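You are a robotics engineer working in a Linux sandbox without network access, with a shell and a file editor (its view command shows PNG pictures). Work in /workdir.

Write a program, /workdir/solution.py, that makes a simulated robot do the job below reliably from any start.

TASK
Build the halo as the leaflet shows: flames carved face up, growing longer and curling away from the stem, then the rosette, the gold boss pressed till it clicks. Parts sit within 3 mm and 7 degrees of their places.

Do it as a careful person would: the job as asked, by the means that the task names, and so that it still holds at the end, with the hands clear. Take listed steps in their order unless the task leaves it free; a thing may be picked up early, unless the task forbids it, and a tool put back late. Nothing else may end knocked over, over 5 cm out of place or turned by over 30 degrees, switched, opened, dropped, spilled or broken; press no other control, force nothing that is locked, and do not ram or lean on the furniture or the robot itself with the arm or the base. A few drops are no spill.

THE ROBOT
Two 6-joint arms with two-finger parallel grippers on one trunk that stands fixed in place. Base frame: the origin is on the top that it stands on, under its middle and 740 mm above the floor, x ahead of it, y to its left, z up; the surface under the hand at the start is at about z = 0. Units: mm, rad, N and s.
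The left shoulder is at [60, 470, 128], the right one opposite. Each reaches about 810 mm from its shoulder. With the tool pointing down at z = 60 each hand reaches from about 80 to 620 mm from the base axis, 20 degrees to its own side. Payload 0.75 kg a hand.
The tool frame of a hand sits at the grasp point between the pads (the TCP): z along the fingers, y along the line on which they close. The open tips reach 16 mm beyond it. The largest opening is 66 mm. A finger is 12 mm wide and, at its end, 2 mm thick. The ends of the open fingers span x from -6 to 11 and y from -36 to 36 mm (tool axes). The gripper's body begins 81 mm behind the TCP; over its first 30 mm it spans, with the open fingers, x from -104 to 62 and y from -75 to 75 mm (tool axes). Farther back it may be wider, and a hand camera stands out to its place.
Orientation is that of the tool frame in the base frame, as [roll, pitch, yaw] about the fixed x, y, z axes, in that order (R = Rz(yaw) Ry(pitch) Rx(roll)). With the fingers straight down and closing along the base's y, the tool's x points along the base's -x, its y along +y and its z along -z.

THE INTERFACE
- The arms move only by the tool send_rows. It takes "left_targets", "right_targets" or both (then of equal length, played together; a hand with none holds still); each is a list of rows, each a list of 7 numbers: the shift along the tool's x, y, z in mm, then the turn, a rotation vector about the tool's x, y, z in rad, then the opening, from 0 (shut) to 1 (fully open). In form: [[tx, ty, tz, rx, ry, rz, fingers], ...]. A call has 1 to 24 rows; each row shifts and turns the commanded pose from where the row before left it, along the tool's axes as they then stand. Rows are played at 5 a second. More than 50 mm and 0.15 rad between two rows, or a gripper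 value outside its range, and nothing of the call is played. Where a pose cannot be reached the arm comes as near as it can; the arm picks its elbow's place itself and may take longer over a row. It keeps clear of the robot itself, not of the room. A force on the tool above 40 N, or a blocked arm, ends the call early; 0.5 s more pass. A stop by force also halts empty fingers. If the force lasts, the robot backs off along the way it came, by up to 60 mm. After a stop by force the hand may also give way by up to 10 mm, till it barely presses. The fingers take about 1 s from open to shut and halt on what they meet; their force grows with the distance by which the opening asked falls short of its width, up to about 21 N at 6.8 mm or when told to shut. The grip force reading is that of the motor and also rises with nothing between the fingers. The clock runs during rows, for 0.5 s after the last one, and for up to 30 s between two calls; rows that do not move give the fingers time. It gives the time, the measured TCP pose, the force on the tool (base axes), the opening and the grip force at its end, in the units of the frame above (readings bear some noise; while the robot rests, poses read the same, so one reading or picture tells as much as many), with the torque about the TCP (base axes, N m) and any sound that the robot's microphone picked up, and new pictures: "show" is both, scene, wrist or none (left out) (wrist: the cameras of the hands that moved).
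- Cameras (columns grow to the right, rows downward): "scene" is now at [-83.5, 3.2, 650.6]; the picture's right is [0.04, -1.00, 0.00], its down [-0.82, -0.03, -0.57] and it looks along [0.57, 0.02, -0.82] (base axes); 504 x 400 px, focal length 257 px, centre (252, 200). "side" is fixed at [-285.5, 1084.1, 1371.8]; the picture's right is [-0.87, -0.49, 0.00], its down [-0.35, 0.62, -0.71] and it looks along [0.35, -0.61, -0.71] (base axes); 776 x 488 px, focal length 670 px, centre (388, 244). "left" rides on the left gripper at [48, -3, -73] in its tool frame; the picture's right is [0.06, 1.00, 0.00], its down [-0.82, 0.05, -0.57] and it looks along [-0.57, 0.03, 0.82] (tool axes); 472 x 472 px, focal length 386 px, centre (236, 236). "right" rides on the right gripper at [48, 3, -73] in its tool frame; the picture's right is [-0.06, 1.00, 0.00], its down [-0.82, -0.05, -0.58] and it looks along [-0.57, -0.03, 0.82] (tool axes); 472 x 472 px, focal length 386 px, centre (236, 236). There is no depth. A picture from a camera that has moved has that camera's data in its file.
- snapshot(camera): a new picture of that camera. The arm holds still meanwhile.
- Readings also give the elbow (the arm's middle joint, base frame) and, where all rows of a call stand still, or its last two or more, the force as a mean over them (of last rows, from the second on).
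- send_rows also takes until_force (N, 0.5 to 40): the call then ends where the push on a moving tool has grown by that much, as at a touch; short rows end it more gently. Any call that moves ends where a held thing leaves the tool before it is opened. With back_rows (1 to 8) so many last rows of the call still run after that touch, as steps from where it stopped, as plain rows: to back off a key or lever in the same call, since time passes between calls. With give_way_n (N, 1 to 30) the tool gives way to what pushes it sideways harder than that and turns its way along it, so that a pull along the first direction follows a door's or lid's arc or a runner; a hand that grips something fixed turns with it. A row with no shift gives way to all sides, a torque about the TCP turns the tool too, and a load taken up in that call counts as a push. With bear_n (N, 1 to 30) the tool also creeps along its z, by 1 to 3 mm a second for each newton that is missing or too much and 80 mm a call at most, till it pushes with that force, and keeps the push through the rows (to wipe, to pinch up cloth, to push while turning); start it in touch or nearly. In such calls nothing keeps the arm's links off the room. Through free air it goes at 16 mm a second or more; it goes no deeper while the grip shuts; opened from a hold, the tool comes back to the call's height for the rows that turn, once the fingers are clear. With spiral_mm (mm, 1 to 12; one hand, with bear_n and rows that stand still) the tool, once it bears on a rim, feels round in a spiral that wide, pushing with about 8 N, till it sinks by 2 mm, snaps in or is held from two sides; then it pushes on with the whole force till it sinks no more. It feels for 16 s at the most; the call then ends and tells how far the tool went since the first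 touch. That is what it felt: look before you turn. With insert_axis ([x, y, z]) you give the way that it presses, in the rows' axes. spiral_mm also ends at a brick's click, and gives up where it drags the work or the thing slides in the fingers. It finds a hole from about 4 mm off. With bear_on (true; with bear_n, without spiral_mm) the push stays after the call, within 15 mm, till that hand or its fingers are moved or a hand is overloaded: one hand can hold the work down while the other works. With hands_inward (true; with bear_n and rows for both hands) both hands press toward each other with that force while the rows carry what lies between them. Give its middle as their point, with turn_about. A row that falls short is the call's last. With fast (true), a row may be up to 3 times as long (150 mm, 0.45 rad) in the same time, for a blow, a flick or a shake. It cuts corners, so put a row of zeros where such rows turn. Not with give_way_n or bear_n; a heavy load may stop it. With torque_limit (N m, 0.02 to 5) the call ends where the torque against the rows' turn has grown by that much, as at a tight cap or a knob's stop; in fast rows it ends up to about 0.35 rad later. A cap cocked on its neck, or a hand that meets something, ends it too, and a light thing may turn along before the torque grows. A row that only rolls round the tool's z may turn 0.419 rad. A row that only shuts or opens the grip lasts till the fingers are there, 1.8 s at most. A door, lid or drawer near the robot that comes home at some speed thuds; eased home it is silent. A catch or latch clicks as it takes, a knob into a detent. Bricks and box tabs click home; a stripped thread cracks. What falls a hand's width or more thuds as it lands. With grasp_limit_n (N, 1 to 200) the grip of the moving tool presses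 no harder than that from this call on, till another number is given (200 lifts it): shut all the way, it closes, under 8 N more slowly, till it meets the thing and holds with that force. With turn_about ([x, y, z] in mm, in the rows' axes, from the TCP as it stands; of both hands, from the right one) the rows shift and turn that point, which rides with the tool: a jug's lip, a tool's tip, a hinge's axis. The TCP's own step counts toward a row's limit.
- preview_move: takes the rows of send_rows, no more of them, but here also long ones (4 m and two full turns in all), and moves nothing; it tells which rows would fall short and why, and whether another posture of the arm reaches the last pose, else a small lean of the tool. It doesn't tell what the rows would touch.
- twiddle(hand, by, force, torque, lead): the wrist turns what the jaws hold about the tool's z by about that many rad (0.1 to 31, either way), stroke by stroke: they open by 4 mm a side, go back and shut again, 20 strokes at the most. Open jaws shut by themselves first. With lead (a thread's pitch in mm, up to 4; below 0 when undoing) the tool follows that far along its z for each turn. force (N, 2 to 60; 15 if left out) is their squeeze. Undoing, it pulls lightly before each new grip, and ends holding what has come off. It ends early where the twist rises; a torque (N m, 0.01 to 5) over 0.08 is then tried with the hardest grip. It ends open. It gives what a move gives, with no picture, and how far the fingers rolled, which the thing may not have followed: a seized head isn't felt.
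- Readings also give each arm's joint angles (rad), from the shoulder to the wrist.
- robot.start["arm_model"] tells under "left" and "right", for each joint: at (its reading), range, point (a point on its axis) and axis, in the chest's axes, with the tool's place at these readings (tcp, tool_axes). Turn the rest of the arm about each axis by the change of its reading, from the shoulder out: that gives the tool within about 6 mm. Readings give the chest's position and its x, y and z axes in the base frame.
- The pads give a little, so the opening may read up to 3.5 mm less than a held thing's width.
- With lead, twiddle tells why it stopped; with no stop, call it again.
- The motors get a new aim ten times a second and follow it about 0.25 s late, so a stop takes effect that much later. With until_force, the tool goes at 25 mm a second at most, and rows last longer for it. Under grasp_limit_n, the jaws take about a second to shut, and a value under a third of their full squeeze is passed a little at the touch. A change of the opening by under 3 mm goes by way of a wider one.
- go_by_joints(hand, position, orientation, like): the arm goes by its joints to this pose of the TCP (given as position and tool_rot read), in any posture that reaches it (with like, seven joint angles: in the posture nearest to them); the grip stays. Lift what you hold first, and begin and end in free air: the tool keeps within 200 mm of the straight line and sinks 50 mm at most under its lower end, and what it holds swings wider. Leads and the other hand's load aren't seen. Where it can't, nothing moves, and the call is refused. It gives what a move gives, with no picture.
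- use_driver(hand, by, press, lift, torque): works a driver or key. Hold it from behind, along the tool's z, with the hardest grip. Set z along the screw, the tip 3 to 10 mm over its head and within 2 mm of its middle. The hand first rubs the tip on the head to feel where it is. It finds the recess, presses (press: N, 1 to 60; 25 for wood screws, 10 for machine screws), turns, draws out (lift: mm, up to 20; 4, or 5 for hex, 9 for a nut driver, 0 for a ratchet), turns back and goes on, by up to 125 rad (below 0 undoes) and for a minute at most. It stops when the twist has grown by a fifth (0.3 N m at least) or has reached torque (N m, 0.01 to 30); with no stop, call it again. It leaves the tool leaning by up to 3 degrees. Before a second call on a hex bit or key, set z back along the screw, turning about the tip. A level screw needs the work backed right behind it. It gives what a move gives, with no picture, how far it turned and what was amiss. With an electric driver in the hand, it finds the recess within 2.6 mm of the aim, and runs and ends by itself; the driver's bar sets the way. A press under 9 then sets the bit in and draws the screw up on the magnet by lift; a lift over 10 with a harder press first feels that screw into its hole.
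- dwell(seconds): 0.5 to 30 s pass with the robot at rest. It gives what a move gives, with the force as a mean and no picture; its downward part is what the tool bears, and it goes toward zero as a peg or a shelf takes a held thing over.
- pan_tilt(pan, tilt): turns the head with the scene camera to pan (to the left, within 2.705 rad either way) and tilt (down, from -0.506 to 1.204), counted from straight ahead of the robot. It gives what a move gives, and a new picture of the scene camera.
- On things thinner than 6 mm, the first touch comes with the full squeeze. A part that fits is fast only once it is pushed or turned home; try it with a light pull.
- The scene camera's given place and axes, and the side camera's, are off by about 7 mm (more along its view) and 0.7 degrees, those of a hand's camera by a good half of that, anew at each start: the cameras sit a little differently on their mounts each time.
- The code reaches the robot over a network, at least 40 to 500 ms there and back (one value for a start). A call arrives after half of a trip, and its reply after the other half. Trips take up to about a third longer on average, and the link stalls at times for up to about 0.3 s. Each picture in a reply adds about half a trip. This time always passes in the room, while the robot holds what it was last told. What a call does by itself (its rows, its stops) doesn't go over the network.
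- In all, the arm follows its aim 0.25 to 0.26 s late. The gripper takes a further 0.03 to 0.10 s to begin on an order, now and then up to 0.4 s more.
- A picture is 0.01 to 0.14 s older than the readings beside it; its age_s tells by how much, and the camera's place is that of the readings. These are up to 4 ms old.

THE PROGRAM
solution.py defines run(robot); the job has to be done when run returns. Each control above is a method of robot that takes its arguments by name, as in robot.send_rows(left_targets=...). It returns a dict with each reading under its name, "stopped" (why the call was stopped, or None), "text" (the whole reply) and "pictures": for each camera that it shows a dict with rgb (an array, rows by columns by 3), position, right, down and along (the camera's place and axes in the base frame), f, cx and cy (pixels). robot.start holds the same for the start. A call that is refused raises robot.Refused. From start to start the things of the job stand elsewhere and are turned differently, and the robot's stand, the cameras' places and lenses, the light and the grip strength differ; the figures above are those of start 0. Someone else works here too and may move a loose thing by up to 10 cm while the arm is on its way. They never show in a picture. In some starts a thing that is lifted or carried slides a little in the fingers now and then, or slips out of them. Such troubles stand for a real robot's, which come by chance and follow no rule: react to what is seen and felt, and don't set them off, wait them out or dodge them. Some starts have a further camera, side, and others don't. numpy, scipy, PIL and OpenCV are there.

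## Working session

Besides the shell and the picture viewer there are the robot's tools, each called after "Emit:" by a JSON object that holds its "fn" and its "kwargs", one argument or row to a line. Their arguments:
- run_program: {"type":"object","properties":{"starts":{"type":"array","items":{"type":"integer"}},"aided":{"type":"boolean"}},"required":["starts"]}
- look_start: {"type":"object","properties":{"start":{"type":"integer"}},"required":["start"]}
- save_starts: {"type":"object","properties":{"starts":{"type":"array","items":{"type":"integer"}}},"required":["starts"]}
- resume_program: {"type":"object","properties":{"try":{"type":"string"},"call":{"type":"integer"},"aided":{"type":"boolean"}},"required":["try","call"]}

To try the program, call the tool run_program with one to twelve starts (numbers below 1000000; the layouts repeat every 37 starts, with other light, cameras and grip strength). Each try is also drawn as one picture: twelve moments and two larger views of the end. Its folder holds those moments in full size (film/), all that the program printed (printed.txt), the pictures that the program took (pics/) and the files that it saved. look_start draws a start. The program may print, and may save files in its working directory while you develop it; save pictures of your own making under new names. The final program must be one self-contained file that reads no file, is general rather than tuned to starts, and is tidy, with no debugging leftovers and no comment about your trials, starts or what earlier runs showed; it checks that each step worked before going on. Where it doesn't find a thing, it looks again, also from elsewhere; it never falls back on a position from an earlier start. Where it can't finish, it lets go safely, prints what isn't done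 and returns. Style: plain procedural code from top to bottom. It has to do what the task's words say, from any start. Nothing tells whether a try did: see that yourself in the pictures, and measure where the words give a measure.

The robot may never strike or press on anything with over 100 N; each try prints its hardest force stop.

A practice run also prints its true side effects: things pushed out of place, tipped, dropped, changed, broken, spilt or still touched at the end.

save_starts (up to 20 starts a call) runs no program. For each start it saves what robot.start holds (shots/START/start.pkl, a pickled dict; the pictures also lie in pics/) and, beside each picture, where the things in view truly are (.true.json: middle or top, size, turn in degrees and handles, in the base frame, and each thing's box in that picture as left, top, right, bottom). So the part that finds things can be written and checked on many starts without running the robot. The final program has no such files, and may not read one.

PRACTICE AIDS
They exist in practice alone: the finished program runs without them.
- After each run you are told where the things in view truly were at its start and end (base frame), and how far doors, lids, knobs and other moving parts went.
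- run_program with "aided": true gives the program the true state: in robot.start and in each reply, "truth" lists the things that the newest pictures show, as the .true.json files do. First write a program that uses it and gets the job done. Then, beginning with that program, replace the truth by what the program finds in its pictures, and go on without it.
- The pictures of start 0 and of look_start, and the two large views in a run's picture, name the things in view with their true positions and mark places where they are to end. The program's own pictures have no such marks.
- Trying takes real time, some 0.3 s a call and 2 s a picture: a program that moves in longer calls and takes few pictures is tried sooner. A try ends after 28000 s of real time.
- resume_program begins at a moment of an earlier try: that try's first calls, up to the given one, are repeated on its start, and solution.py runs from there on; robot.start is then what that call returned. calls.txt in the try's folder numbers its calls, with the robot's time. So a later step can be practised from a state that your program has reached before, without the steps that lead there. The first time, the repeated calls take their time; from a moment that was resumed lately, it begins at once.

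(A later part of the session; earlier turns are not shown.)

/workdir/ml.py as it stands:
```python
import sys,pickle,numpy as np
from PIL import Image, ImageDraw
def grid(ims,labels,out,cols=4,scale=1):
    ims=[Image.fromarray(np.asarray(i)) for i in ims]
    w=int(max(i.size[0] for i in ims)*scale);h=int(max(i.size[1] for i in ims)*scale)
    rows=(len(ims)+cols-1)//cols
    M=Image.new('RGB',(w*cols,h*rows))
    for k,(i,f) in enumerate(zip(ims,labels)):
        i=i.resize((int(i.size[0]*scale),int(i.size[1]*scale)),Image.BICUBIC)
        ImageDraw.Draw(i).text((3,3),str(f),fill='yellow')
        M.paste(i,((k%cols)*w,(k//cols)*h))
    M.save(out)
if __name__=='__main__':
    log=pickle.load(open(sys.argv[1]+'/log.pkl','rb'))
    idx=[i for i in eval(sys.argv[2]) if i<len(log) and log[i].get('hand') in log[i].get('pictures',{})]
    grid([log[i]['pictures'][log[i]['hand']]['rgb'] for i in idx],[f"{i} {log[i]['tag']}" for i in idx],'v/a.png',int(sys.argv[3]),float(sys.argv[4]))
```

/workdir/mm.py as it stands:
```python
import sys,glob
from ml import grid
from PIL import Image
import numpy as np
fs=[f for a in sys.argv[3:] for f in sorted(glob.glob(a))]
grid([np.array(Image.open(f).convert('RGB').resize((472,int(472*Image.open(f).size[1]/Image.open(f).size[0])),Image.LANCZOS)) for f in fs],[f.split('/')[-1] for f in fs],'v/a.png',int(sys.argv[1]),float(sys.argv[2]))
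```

```bash
cd /workdir && grep -h "insert\|  off " runs/025_start5/log.txt | sed 's/bias/B/;s/grasp.*|/G/;s/   off//' | cut -c1-120
```

```text
## 84 insert crown flame right
 0 L [0.2 1.4 20.9 | -0.0 0.1 -0.1] out -1.4 B [ 0.3  0.6 -1. ] G 1.2 0.6 0.2]
 1 L [0.8 -1.2 22.1 | -0.6 -0.2 -0.0] out 1.2 B [ 0.5 -0.1 -2.5] G 1.2 0.6 0.2]
 2 L [0.7 -0.3 20.9 | -0.3 -0.1 0.0] out 0.3 B [ 0.8 -0.3 -3.5] G 1.2 0.6 0.2]
 3 P [0.1 -1.0 15.6 | -0.6 -0.2 0.1] out 1.0 B [ 0.8 -0.3 -3.5] G 1.0 0.1 0.3]
 4 P [-1.2 0.3 14.7 | -0.2 0.1 -0.1] out -0.3 B [ 0.4 -0.1 -3.5] G 1.1 0.1 0.4]
 5 P [0.2 -1.0 14.6 | -0.5 1.0 0.1] out 1.0 B [ 0.4 -0.4 -3.5] G 1.1 0.9 0.5]
 6 P [0.8 -0.2 12.8 | -0.4 0.7 0.6] out 0.2 B [ 0.4 -0.4 -3.5] G 1.1 1.6 0.7]
 7 P [0.7 0.0 11.0 | -0.6 0.1 0.3] out 0.0 B [ 0.4 -0.4 -3.5] G 1.2 1.6 0.7]
 8 P [0.6 0.1 8.4 | -0.6 0.4 -0.2] out -0.1 B [ 0.4 -0.4 -3.5] G 1.1 2.0 0.5]
 9 P [0.8 -0.0 5.8 | -0.6 -0.7 0.5] out 0.1 B [ 0.4 -0.4 -3.5] G 1.1 1.6 0.7]
 10 P [0.6 -0.1 3.5 | -0.5 -0.1 0.2] out 0.1 B [ 0.4 -0.4 -3.5] G 1.2 1.4 0.8]
 11 P [0.5 -0.1 2.4 | -0.6 0.8 -0.1] out 0.1 B [ 0.4 -0.4 -3.5] G 1.1 2.2 0.9]
 12 P [0.5 -0.0 1.3 | -0.4 0.9 -0.3] out 0.1 B [ 0.4 -0.4 -3.5] G 1.1 3.2 0.9]
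## 115 insert left long flame left
 0 L [0.6 0.5 22.3 | 0.4 -0.0 -0.0] out 0.5 B [ 0.2  0.3 -1.6] G 0.5 0.3 0.5]
 1 P [-1.0 -0.1 15.1 | 0.9 -0.5 0.4] out -0.2 B [ 0.2  0.3 -1.6] G 0.8 -0.5 0.8]
 2 P [-2.2 -0.8 15.3 | 0.5 0.0 -0.1] out -0.9 B [-0.4 -0.2 -1.6] G 0.6 -0.4 0.7]
 3 L [-1.9 -1.8 16.8 | -0.0 0.3 0.1] out -1.8 B [-0.9 -1.  -1.6] G 0.4 -0.1 0.7]
 4 L [-1.5 -1.1 18.2 | -0.1 0.1 0.2] out -1.2 B [-1.4 -1.8 -1.9] G 0.4 -0.2 0.8]
 5 L [0.2 1.8 19.8 | 0.2 -0.1 -0.0] out 1.8 B [-1.5 -0.9 -2.3] G 0.4 -0.2 0.8]
 6 L [0.3 1.4 19.0 | 0.2 -0.1 0.1] out 1.4 B [-1.6 -0.1 -2.3] G 0.4 -0.2 0.8]
 7 P [0.1 -1.0 15.0 | 0.1 0.2 -0.1] out -1.0 B [-1.6 -0.1 -2.3] G 0.3 -0.2 0.9]
 8 P [0.2 -0.5 14.1 | 0.3 0.1 0.1] out -0.5 B [-1.5 -0.3 -2.3] G 0.3 -0.2 0.9]
 9 P [0.3 0.1 12.0 | 0.5 0.0 0.1] out 0.1 B [-1.5 -0.3 -2.3] G 0.3 -0.3 0.9]
 10 P [0.2 0.1 9.3 | 0.7 -0.1 -0.1] out 0.1 B [-1.5 -0.3 -2.3] G 0.4 -0.4 0.9]
 11 P [0.4 0.1 8.3 | 0.3 -0.1 0.3] out 0.1 B [-1.5 -0.3 -2.3] G 0.4 -0.4 0.9]
 12 P [0.4 0.1 5.8 | 0.0 0.1 0.3] out 0.1 B [-1.5 -0.3 -2.3] G 0.2 -0.4 0.8]
 13 P [0.2 -0.0 2.7 | 0.3 0.0 -0.3] out -0.0 B [-1.5 -0.3 -2.3] G 0.2 -0.5 0.9]
 14 P [0.3 0.1 0.9 | 0.6 -0.1 0.1] out 0.1 B [-1.5 -0.3 -2.3] G 0.4 -0.5 0.9]
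## 149 insert right long flame right
 0 L [0.8 0.2 19.1 | 0.1 -0.3 -0.2] out 0.3 B [ 0.3 -0.3 -0.1] G 0.7 -0.2 -4.3]
 1 P [-0.4 -1.9 15.2 | -0.5 0.2 -0.5] out 1.3 B [ 0.3 -0.3 -0.1] G 0.3 -0.1 -4.3]
 2 P [0.0 -0.8 15.4 | -0.3 2.6 -0.6] out 0.7 B [ 0.1 -0.4 -0.1] G 0.4 2.4 -4.8]
 3 P [-0.0 0.4 5.9 | 0.6 0.6 -0.0] out -0.3 B [ 0.1 -0.4 -0.1] G 0.4 2.2 -4.8]
 4 P [0.3 0.3 2.2 | -0.1 0.5 -0.0] out -0.0 B [ 0.1 -0.4 -0.1] G 0.5 2.5 -4.9]
 5 P [0.4 0.2 1.6 | -0.5 0.1 -0.7] out 0.1 B [ 0.1 -0.4 -0.1] G 0.5 2.6 -4.9]
 6 P [0.5 0.2 1.6 | -0.5 0.1 -0.8] out 0.1 B [ 0.1 -0.4 -0.1] G 0.6 2.8 -5.0]
## 183 insert left medium flame left
 0 L [0.2 0.5 20.8 | 0.3 -0.1 -0.2] out 0.6 B [-0.2  0.2 -0.9] G 0.5 0.5 -0.1]
 1 P [-0.6 -0.5 15.5 | 0.7 -0.4 0.1] out -0.8 B [-0.2  0.2 -0.9] G 0.7 0.3 -0.0]
 2 P [-0.2 -0.1 13.7 | 0.4 0.2 0.1] out -0.2 B [-0.2  0.2 -0.9] G 0.7 0.5 0.1]
 3 P [-0.2 -0.0 9.9 | -0.2 0.2 0.4] out -0.1 B [-0.2  0.2 -0.9] G 0.5 0.5 0.0]
 4 P [-0.2 -0.0 0.9 | -0.1 0.5 0.3] out -0.1 B [-0.2  0.2 -0.9] G 0.5 0.6 0.1]
## 201 insert right medium flame right
 0 L [1.9 0.2 23.9 | -0.1 -0.8 -0.1] out 1.8 B [ 0.1 -0.9 -2.5] G -0.6 -0.4 -0.7]
 1 L [1.4 -0.7 21.0 | -0.2 -0.4 0.0] out 1.5 B [-0.2 -1.6 -3.5] G -0.6 -0.4 -0.7]
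 2 L [-0.7 0.2 19.3 | -0.0 0.1 -0.1] out -0.8 B [-0.1 -1.3 -3.6] G -0.6 -0.4 -0.7]
 3 P [0.5 -0.2 16.4 | -0.4 0.1 -0.0] out 0.6 B [-0.1 -1.3 -3.6] G -0.8 -0.4 -1.0]
 4 P [0.3 -0.2 10.8 | 0.2 0.1 0.5] out 0.4 B [-0.1 -1.3 -3.6] G -0.6 -0.5 -0.8]
 5 P [0.2 -0.1 2.4 | -0.1 0.3 0.3] out 0.2 B [-0.1 -1.3 -3.6] G -0.6 -0.6 -0.8]
 6 P [0.3 -0.1 0.1 | -0.2 -0.2 -0.1] out 0.4 B [-0.1 -1.3 -3.6] G -0.7 -0.7 -0.8]
## 220 insert left short flame right
 0 L [-1.8 0.1 22.7 | 0.2 0.6 0.0] out 1.7 B [-0.  -0.9 -1.8] G -0.3 0.6 -0.2]
 1 L [-1.4 -0.2 21.6 | 0.3 0.4 -0.1] out 1.3 B [ 0.1 -1.6 -3.1] G -0.3 0.6 -0.2]
 2 L [-0.8 0.6 20.3 | 0.1 0.3 0.0] out 0.9 B [-0.3 -2.  -3.8] G -0.3 0.6 -0.2]
 3 P [-2.6 -1.2 15.2 | 0.0 0.8 -0.0] out 2.2 B [-0.3 -2.  -3.8] G -0.4 0.9 -0.2]
 4 L [-1.3 -1.3 15.3 | -0.0 0.5 0.2] out 0.9 B [ 0.2 -2.4 -3.8] G -0.6 1.2 -0.2]
 5 P [-1.5 -1.6 15.3 | 0.0 0.9 0.3] out 0.9 B [ 0.8 -2.9 -3.8] G -0.6 1.7 -0.1]
 6 P [-1.4 -1.5 15.3 | 0.3 1.6 0.5] out 0.9 B [ 1.3 -3.4 -3.8] G -0.6 2.6 0.3]
 7 P [-2.3 -1.1 15.3 | 0.4 1.1 0.5] out 1.8 B [ 1.7 -4.  -3.8] G -0.5 2.8 0.6]
 8 L [1.7 -0.9 15.0 | -0.0 -0.4 0.1] out -1.9 B [ 2.  -3.4 -3.8] G -0.5 2.3 0.5]
 9 P [0.6 -0.2 12.4 | 0.2 1.0 -0.0] out -0.7 B [ 2.  -3.4 -3.8] G -0.5 2.9 0.6]
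 10 P [0.8 0.1 6.0 | -0.0 0.3 0.6] out -0.7 B [ 2.  -3.4 -3.8] G -0.5 2.9 0.6]
 11 P [0.7 0.0 2.3 | 0.3 0.7 -0.1] out -0.7 B [ 2.  -3.4 -3.8] G -0.5 2.9 0.6]
 12 P [0.6 -0.0 1.6 | 0.5 0.8 0.5] out -0.5 B [ 2.  -3.4 -3.8] G -0.4 2.9 0.6]
 13 P [0.7 -0.1 1.3 | 0.3 0.8 0.6] out -0.7 B [ 2.  -3.4 -3.8] G -0.5 2.8 0.6]
## 258 insert right short flame left
 0 L [-0.9 -1.9 21.8 | -0.5 0.2 -0.1] out 2.0 B [-0.5  0.9 -1.4] G 0.4 1.1 -1.2]
 1 L [-0.8 -1.3 20.4 | -0.4 0.4 0.0] out 1.5 B [-0.8  1.6 -2.1] G 0.4 1.1 -1.2]
 2 L [0.1 0.3 18.7 | -0.1 0.2 0.3] out -0.3 B [-0.7  1.5 -2. ] G 0.4 1.1 -1.2]
 3 P [0.6 -0.1 15.7 | 0.3 0.4 0.2] out -0.3 B [-0.7  1.5 -2. ] G 1.0 1.3 -0.8]
 4 P [0.9 -2.1 14.4 | -0.7 1.2 -0.1] out 1.1 B [-1.4  1.7 -2. ] G 0.8 2.4 -0.9]
 5 L [2.7 0.3 14.9 | -0.3 -0.1 -0.3] out -1.8 B [-1.9  0.9 -2. ] G 0.8 2.4 -1.0]
 6 L [0.2 -0.0 15.1 | -0.1 0.3 -0.0] out -0.1 B [-2.   0.9 -2. ] G 0.9 2.6 -0.9]
 7 P [0.9 -0.1 12.7 | -0.1 0.4 -0.1] out -0.5 B [-2.   0.9 -2. ] G 1.1 2.8 -0.9]
 8 P [0.7 -0.1 9.3 | -0.5 0.0 -0.4] out -0.4 B [-2.   0.9 -2. ] G 0.9 2.6 -1.0]
 9 P [0.5 0.0 6.3 | -1.1 0.0 -0.1] out -0.3 B [-2.   0.9 -2. ] G 0.5 2.4 -1.3]
 10 P [0.5 0.1 2.7 | -0.7 0.2 -0.0] out -0.3 B [-2.   0.9 -2. ] G 0.5 2.3 -1.3]
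 11 P [0.4 0.1 0.5 | -0.5 0.5 -0.2] out -0.3 B [-2.   0.9 -2. ] G 0.5 2.5 -1.3]
## 283 insert left tiny flame left
 0 L [0.7 0.1 19.4 | -0.1 -0.3 -0.2] out 0.6 B [-0.2  0.2 -0.2] G 0.1 1.0 -0.3]
 1 P [-0.6 0.4 14.8 | 0.0 -0.4 -0.3] out -0.7 B [-0.2  0.2 -0.2] G 0.1 1.0 -0.3]
 2 P [0.1 0.8 13.8 | 0.1 -0.4 -0.2] out -0.2 B [-0.5  0.1 -0.2] G 0.2 1.1 -0.4]
 3 P [0.3 0.1 12.2 | 0.3 0.8 -0.2] out 0.3 B [-0.5  0.1 -0.2] G 0.2 2.0 -0.2]
 4 P [-1.6 0.8 1.6 | -0.0 -1.5 0.2] out -1.8 B [-0.5  0.1 -0.2] G -0.1 0.1 0.2]
 5 P [0.8 -0.0 2.4 | 0.2 -1.1 0.3] out 0.7 B [-0.5  0.1 -0.2] G -0.1 -0.8 0.3]
 6 P [0.5 0.1 2.6 | 0.2 1.6 -0.3] out 0.5 B [-0.5  0.1 -0.2] G -0.1 1.1 -0.0]
## 307 insert right tiny flame right
 0 L [0.7 0.2 20.0 | 0.2 -0.2 0.1] out 0.6 B [-0.3 -0.2 -0.5] G -0.6 1.2 3.2]
 1 P [-0.0 -1.4 14.2 | 0.3 -0.3 0.7] out -1.2 B [-0.3 -0.2 -0.5] G -0.4 1.0 3.7]
 2 P [-1.1 -0.4 14.9 | 0.3 0.0 -0.0] out -0.9 B [ 0.   0.  -0.5] G -0.4 0.9 3.7]
 3 P [-0.8 -0.2 14.7 | -0.1 0.7 -0.3] out -0.6 B [ 0.3  0.1 -0.5] G -0.8 1.7 3.4]
 4 P [1.6 -0.4 11.6 | 0.2 -7.0 2.3] out 0.5 B [ 0.3  0.1 -0.5] G -0.6 -5.3 6.1]
 5 P [-1.3 1.0 13.9 | 0.2 5.0 -0.6] out 0.1 B [ 0.8 -0.1 -0.5] G -1.0 -0.0 5.3]
 6 P [-1.0 0.2 13.9 | 2.2 7.2 1.8] out -0.3 B [ 1.2 -0.  -0.5] G 0.8 7.5 7.2]
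 7 P [0.5 0.5 13.0 | 0.5 5.4 -0.9] out 0.7 B [ 1.2 -0.  -0.5] G 0.7 13.1 6.4]
 8 P [1.7 -1.1 11.6 | 1.6 4.0 5.1] out -0.1 B [ 1.2 -0.  -0.5] G 2.3 17.6 10.8]
 9 P [2.3 -1.3 11.7 | 0.2 3.6 0.5] out 0.1 B [ 1.2 -0.  -0.5] G 2.0 21.5 11.6]
 10 P [2.1 -2.7 11.5 | 2.3 8.1 4.7] out -1.2 B [ 1.2 -0.  -0.5] G 4.2 30.0 16.1]
```

```bash
cd /workdir && grep -v "^##\|^ " runs/025_start6/log.txt | awk 'NF>14' | grep -i "[a-z]\{4\}" | cut -c1-220 | sed 's/.*op [0-9.]*//' | sort | uniq -c | sort -rn | head; awk '/## 375 insert/,/## 400/' runs/025_start6/log.txt | grep -v miss | cut -c1-170
```

```text
## 375 insert boss left
376 l t1254 [204.3 -11.4  79. ] F [-2.9, 12.6, -2.1] op 20.5 P   
   hold 67 1.0 [0.0 -0.5 0.2 | -0.3 0.2 1.6] vs grasp [1.2 -2.0 -0.9 | -0.3 -0.0 1.4]
   halo 201 0.81 [-1.1 -0.2 -1.1 | 0.2 -0.0 -0.1] [204.1 -11.7 -0.3 | 0.2 -0.0 21.0]
377 l t1256 [204.7  -9.5  50. ] F [1.1, -1.1, 3.1] op 20.5    
378 l t1260 [205.3 -10.3  48.5] F [-1.2, 2.2, 0.2] op 20.5    
   off 0 L [1.2 -0.1 15.5 | -0.2 -0.4 -0.2] out 1.0 bias [-0.4  0.4 -1.7] grasp [1.2 -2.0 -0.9 | -0.3 -0.0 1.4]
379 l t1264 [205.3 -10.5  48. ] F [0.4, -5.5, 2.2] op 20.5    
   off 1 L [1.3 -0.3 15.0 | -0.3 -0.4 0.0] out 1.3 bias [-0.9  0.9 -3.2] grasp [1.2 -2.0 -0.9 | -0.3 -0.0 1.4]
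380 l t1267 [204.5  -9.6  46.6] F [-0.9, 3.0, 1.0] op 20.5    
   off 2 L [0.2 -0.0 13.5 | -0.2 -0.2 -0.1] out 0.1 bias [-0.9  1.  -4. ] grasp [1.2 -2.0 -0.9 | -0.3 -0.0 1.4]
381 l t1272 [205.   -9.3  41.2] F [-0.8, 1.7, 1.4] op 20.5 P   
   tipping 75 0.99 vs grasp [0.7 -2.0 -0.9 | -0.4 4.5 1.3]
   halo 96 0.95 [0.3 0.4 -0.3 | 0.1 -0.0 -0.1] [204.2 -11.2 -0.6 | 0.1 0.0 20.9]
   off 3 P [0.7 0.5 8.2 | -0.2 4.1 -0.0] out 0.3 bias [-0.9  1.  -4. ] grasp [0.7 -2.0 -0.9 | -0.4 4.5 1.3]
382 l t1276 [204.2  -7.9  31.6] F [2.1, -5.0, -0.5] op 20.5 P   
   tipping 60 0.74 vs grasp [0.3 -2.0 -0.8 | -0.5 9.3 1.4]
   halo 82 0.93 [1.6 3.6 0.3 | -0.1 -0.0 0.1] [204.4 -7.3 -0.3 | -0.1 -0.0 21.0]
   off 4 P [1.3 -1.9 -1.6 | -0.0 5.3 0.4] out 2.2 bias [-0.9  1.  -4. ] grasp [0.3 -2.0 -0.8 | -0.5 9.3 1.4]
383 l t1278 [204.5  -8.4  31.4] F [1.8, -7.0, 6.3] op 20.5    
## 383 bear 6 False [204.5  -8.4  31.4] [1.8, -7.0, 6.3]
384 l t1280 [204.9  -9.3  31.4] F [1.2, -5.0, 11.2] op 20.6    
## 384 bear 12 False [204.9  -9.3  31.4] [1.2, -5.0, 11.2]
385 l t1282 [205.3 -10.3  29.9] F [0.0, -1.5, 16.0] op 20.8    
## 385 bear 18 False [205.3 -10.3  29.9] [0.0, -1.5, 16.0]
386 l t1284 [205.7 -10.8  29.8] F [-0.6, 2.9, 20.9] op 20.8    
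## 386 bear 24 False [205.7 -10.8  29.8] [-0.6, 2.9, 20.9]
387 l t1286 [206.2 -12.   29.6] F [-1.0, 4.0, 26.7] op 20.8    
## 387 bear 30 False [206.2 -12.   29.6] [-1.0, 4.0, 26.7]
388 l t1288 [206.8 -14.2  29.7] F [-3.0, 8.6, 32.6] op 20.8    
## 388 bear 36 False [206.8 -14.2  29.7] [-3.0, 8.6, 32.6]
389 l t1291 [204.6  -5.7  32.7] F [-2.6, 6.3, -3.0] op 20.7    
390 l t1292 [203.1  -6.1  33.7] F [-2.1, 6.6, -2.3] op 27.4    
391 l t1295 [203.5  -6.1  75.7] F [1.3, -2.3, -5.4] op 27.4 P   
   halo 207 0.82 [0.2 1.5 -0.1 | -0.1 0.1 -1.0] [204.1 -5.9 -0.4 | -0.1 0.0 20.0]
## 391 seated boss 138 0.93 [-0.1 0.4 2.1 | 0.9 -2.2 2.1]
392 l t1299 [204.2  -5.7  74.9] F [-2.8, 7.3, -0.9] op 0.0 P   
   halo 152 0.9 [-0.0 -0.1 -0.2 | -0.1 0.1 0.0] [204.1 -5.9 -0.6 | -0.1 0.1 20.0]
393 l t1301 [204.6  -6.   52.5] F [-1.1, 0.8, 3.1] op 0.0    
394 l t1305 [205.   -6.7  47.6] F [-0.7, 2.2, 2.0] op 0.0    
395 l t1307 [205.8  -8.2  46.7] F [0.8, -2.7, 11.7] op 0.0    
## 395 bear 6 False [205.8  -8.2  46.7] [0.8, -2.7, 11.7]
396 l t1309 [205.9  -8.2  46.6] F [0.3, -0.6, 16.9] op 0.0    
## 396 bear 12 False [205.9  -8.2  46.6] [0.3, -0.6, 16.9]
397 l t1311 [206.5  -9.7  46.6] F [-1.3, 3.6, 21.3] op 0.0    
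## 397 bear 18 False [206.5  -9.7  46.6] [-1.3, 3.6, 21.3]
398 l t1313 [207.  -11.   46.7] F [-2.0, 5.9, 28.7] op 0.0    
## 398 bear 24 False [207.  -11.   46.7] [-2.0, 5.9, 28.7]
399 l t1315 [207.4 -13.1  46.3] F [-1.3, 4.0, 35.8] op 0.0    
## 399 bear 30 False [207.4 -13.1  46.3] [-1.3, 4.0, 35.8]
400 l t1317 [205.2  -5.4  46.8] F [-3.2, 11.2, -1.1] op 0.0    
## 400 pressed boss [1.1 0.6 1.4 | -0.5 -0.2 -0.1]
```

```bash
cd /workdir && d=runs/025_start5; ls $d/v3[0-3]* | tr '\n' ' '; python3 mm.py 4 0.52 $d/v306.jpg $d/v308.jpg $d/v311.jpg $d/v313.jpg $d/v314.jpg $d/v315.jpg $d/v316.jpg $d/v318.jpg $d/v320.jpg $d/v322.jpg $d/v327.jpg $d/v331.jpg; awk '/## 302 pick/,/## 331/' $d/log.txt | grep -v miss | cut -c1-150
```

```text
runs/025_start5/v300.jpg runs/025_start5/v304.jpg runs/025_start5/v307.jpg runs/025_start5/v308.jpg runs/025_start5/v311.jpg runs/025_start5/v312.jpg runs/025_start5/v313.jpg runs/025_start5/v314.jpg runs/025_start5/v315.jpg runs/025_start5/v316.jpg runs/025_start5/v317.jpg runs/025_start5/v318.jpg runs/025_start5/v319.jpg runs/025_start5/v320.jpg runs/025_start5/v322.jpg runs/025_start5/v323.jpg runs/025_start5/v327.jpg runs/025_start5/v331.jpg runs/025_start5/v339.jpg ## 302 pick right tiny flame right [16.0 1.2 18.5 | 0.0 0.0 0.0]
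303 r t1021 [ 312.1 -449.7  210.3] F [-1.9, -0.6, -3.7] op 43.9    
304 r t1027 [ 251.7 -185.8   32.7] F [0.3, 2.2, 4.4] op 57.2 P   
   sight right tiny flame 200 0.97 [0.8 0.2 1.1 | -0.1 0.5 0.3]
305 r t1029 [ 254.5 -185.4    2.9] F [0.5, 1.3, 3.5] op 57.2    
306 r t1031 [ 254.2 -185.5    2.4] F [-1.6, -1.4, 3.2] op 36.5    
307 r t1033 [ 254.9 -187.3   37. ] F [1.6, 1.8, -5.6] op 36.5 P   
   hold 146 0.99 [-1.8 1.5 -1.4 | -0.1 0.5 3.4] vs grasp [-2.2 1.7 -0.2 | -0.1 0.6 3.2]
## 307 insert right tiny flame right
308 r t1037 [274.2  25.6  61.1] F [-6.6, -14.7, -2.1] op 36.5 P   
   hold 122 0.98 [-0.1 -0.1 0.1 | -0.5 0.6 0.0] vs grasp [-2.3 1.5 -0.1 | -0.6 1.2 3.2]
   halo 211 0.92 [1.3 0.8 -0.3 | 0.3 0.2 0.2] [198.5 3.4 -0.5 | -0.2 0.5 160.6]
309 r t1040 [276.3  25.3  27.1] F [0.5, 1.2, 2.0] op 36.5    
310 r t1044 [276.2  25.5  22.5] F [3.8, 9.3, 0.5] op 36.5    
   off 0 L [0.7 0.2 20.0 | 0.2 -0.2 0.1] out 0.6 bias [-0.3 -0.2 -0.5] grasp [-2.3 1.5 -0.1 | -0.6 1.2 3.2]
311 r t1049 [275.5  23.1  17.1] F [-2.1, -7.3, -2.4] op 36.5 P   
   tipping 75 0.96 vs grasp [-2.3 1.4 -0.1 | -0.4 1.0 3.7]
   halo 83 0.99 [0.4 0.3 0.3 | 0.1 0.1 -0.4] [198.0 3.2 -0.1 | -0.2 0.1 160.1]
   off 1 P [-0.0 -1.4 14.2 | 0.3 -0.3 0.7] out -1.2 bias [-0.3 -0.2 -0.5] grasp [-2.3 1.4 -0.1 | -0.4 1.0 3.7]
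312 r t1053 [274.3  23.2  17.7] F [-1.3, -4.1, 0.8] op 36.5 P   
   tipping 70 0.96 vs grasp [-2.3 1.4 -0.1 | -0.4 0.9 3.7]
   halo 83 0.98 [0.0 0.2 0.0 | 0.1 0.1 -0.2] [197.9 3.0 -0.1 | -0.1 0.1 159.9]
   off 2 P [-1.1 -0.4 14.9 | 0.3 0.0 -0.0] out -0.9 bias [ 0.   0.  -0.5] grasp [-2.3 1.4 -0.1 | -0.4 0.9 3.7]
313 r t1057 [274.7  23.4  17.5] F [-1.5, -5.2, -0.1] op 36.5 P   
   tipping 66 0.97 vs grasp [-2.4 1.4 -0.0 | -0.8 1.7 3.4]
   halo 80 0.98 [0.1 0.0 0.0 | 0.1 0.1 0.0] [197.8 3.0 -0.1 | -0.1 0.1 159.9]
   off 3 P [-0.8 -0.2 14.7 | -0.1 0.7 -0.3] out -0.6 bias [ 0.3  0.1 -0.5] grasp [-2.4 1.4 -0.0 | -0.8 1.7 3.4]
314 r t1060 [276.3  24.1  16.1] F [6.0, 12.9, 4.7] op 36.5 P   
   tipping 61 0.82 vs grasp [-1.7 1.1 -1.0 | -0.6 -5.3 6.1]
   halo 61 0.97 [-0.3 0.3 0.2 | 0.0 0.1 0.1] [198.0 2.7 0.1 | -0.1 0.1 160.0]
   off 4 P [1.6 -0.4 11.6 | 0.2 -7.0 2.3] out 0.5 bias [ 0.3  0.1 -0.5] grasp [-1.7 1.1 -1.0 | -0.6 -5.3 6.1]
315 r t1064 [274.   23.9  15. ] F [3.7, 7.1, 5.4] op 36.5 P   
   tipping 54 0.87 vs grasp [-2.1 1.2 -0.3 | -1.0 -0.0 5.3]
   halo 84 0.9 [0.1 -0.3 0.0 | 0.0 0.1 -0.1] [198.0 3.0 0.1 | -0.1 0.1 160.0]
   off 5 P [-1.3 1.0 13.9 | 0.2 5.0 -0.6] out 0.1 bias [ 0.8 -0.1 -0.5] grasp [-2.1 1.2 -0.3 | -1.0 -0.0 5.3]
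316 r t1068 [276.9  23.9  13. ] F [2.3, 3.4, 0.1] op 35.6 P   
   tipping 27 0.48 vs grasp [-0.5 0.9 -2.4 | -0.6 -16.7 8.5]
   hold 57 0.97 [-3.4 -0.6 3.0 | 2.1 7.4 2.0] vs grasp [-5.5 0.4 2.7 | 0.8 7.5 7.2]
   halo 53 1.0 [0.1 0.7 -0.0 | 0.0 -0.0 -0.2] [197.6 2.3 0.1 | 0.0 0.0 159.8]
   off 6 P [-1.0 0.2 13.9 | 2.2 7.2 1.8] out -0.3 bias [ 1.2 -0.  -0.5] grasp [-5.5 0.4 2.7 | 0.8 7.5 7.2]
317 r t1072 [279.6  23.7  13.6] F [4.9, 14.6, 2.4] op 35.6 P   
   tipping 39 0.52 vs grasp [-5.5 0.0 2.9 | 0.5 8.8 9.7]
   hold 52 0.96 [-1.3 0.4 0.9 | 0.3 5.7 -0.9] vs grasp [-6.7 0.6 3.8 | 0.7 13.1 6.4]
   halo 51 1.0 [0.0 0.4 -0.3 | 0.1 -0.0 -0.0] [197.5 2.0 -0.2 | 0.1 0.1 159.8]
   off 7 P [0.5 0.5 13.0 | 0.5 5.4 -0.9] out 0.7 bias [ 1.2 -0.  -0.5] grasp [-6.7 0.6 3.8 | 0.7 13.1 6.4]
318 r t1076 [282.3  23.9  13. ] F [4.5, 13.2, 3.2] op 35.3 P   
   tipping 42 0.58 vs grasp [-7.0 0.2 5.4 | -0.0 23.3 8.9]
   hold 67 0.87 [-2.0 -0.8 0.9 | 1.3 4.4 4.6] vs grasp [-8.3 -0.4 5.2 | 2.3 17.6 10.8]
   halo 56 1.0 [0.4 0.4 -0.2 | 0.1 -0.0 -0.4] [197.0 1.8 -0.4 | 0.1 0.1 159.4]
   off 8 P [1.7 -1.1 11.6 | 1.6 4.0 5.1] out -0.1 bias [ 1.2 -0.  -0.5] grasp [-8.3 -0.4 5.2 | 2.3 17.6 10.8]
319 r t1080 [283.9  22.1  14. ] F [2.6, 5.2, 3.2] op 35.1 P   
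   tipping 62 0.79 vs grasp [-8.4 -0.4 5.7 | 2.0 21.5 11.6]
   halo 64 1.0 [-0.3 -0.4 -0.3 | 0.2 0.0 0.1] [197.4 2.0 -0.7 | 0.0 0.3 159.5]
   off 9 P [2.3 -1.3 11.7 | 0.2 3.6 0.5] out 0.1 bias [ 1.2 -0.  -0.5] grasp [-8.4 -0.4 5.7 | 2.0 21.5 11.6]
320 r t1084 [286.5  21.3  12.6] F [1.1, 0.8, 1.7] op 34.8 P   
   tipping 43 0.62 vs grasp [-8.3 -0.6 8.4 | 0.5 37.7 11.1]
   hold 59 0.76 [-3.5 -0.4 2.3 | 2.1 8.4 4.8] vs grasp [-10.7 -1.5 9.1 | 4.2 30.0 16.1]
   halo 56 0.86 [0.4 0.7 -0.1 | 0.1 0.0 -0.3] [196.8 1.5 -0.8 | 0.0 0.2 159.2]
   off 10 P [2.1 -2.7 11.5 | 2.3 8.1 4.7] out -1.2 bias [ 1.2 -0.  -0.5] grasp [-10.7 -1.5 9.1 | 4.2 30.0 16.1]
321 r t1087 [281.4  23.1  12.5] F [0.2, -0.3, 0.4] op 43.7    
322 r t1090 [280.2  22.4  55.8] F [0.1, 4.1, -5.9] op 43.7 P   
   halo 121 0.98 [0.6 -0.2 0.1 | 0.2 0.0 -0.1] [196.4 1.9 -0.7 | 0.0 0.2 159.1]
## 322 seated right tiny flame 65 0.55 [-1.1 -1.7 12.9 | -9.5 -1.4 0.4]
323 r t1094 [253.2  16.6  45.5] F [0.8, 1.4, 3.0] op 0.0 P   
   halo 173 0.87 [-0.5 0.2 0.1 | 0.2 0.1 0.0] [196.8 1.5 -0.6 | -0.1 0.3 159.2]
324 r t1096 [252.4  19.6  31.4] F [2.1, 6.1, 14.4] op 0.0    
325 r t1100 [247.9  20.4  15. ] F [1.2, 5.6, 17.0] op 0.0    
## 325 pressed right tiny flame [-5.3 3.4 -0.4 | 0.9 -0.1 0.7]
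326 r t1102 [250.8  16.4  42.2] F [-1.3, -0.4, -4.5] op 0.0    
327 r t1105 [279.   21.4  54.4] F [1.7, 5.1, -3.6] op 57.3 P   
   halo 111 0.87 [-2.2 2.8 -0.2 | 0.1 0.0 -2.6] [197.8 -1.9 -0.8 | 0.0 0.2 156.6]
## 327 seated right tiny flame 49 0.35 [1.5 -4.5 3.9 | -1.7 8.5 14.5]
328 r t1111 [ 314.4 -449.5  213.7] F [8.3, 1.6, 3.0] op 57.3    
329 head
   head sees halo [-0.3 -3.2 0.8 | 0.0 0.0 0.0]
330 l t1113 [312.9 451.  213.6] F [0.5, -0.2, -0.6] op 57.3    
331 l t1118 [275.6  48.3 165. ] F [-8.0, 16.1, -6.2] op 66.2 P   
   make out right tiny flame 0.94 0.93 120 [267.6 11.7 1.8 | 25.1 -0.3 28.4]
   make out right tiny flame 0.69 0.38 55 [283.3 15.1 -1.2 | -6.7 5.4 136.6]
   make out right tiny flame 0.75 0.19 30 [282.2 26.5 11.2 | 0.2 -5.2 -121.7]
   make out right tiny flame 0.49 0.12 26 [282.5 21.9 11.0 | 0.2 11.6 -76.1]
## 331 made out right tiny flame [267.6 11.7 1.8 | 25.1 -0.3 28.4]
```

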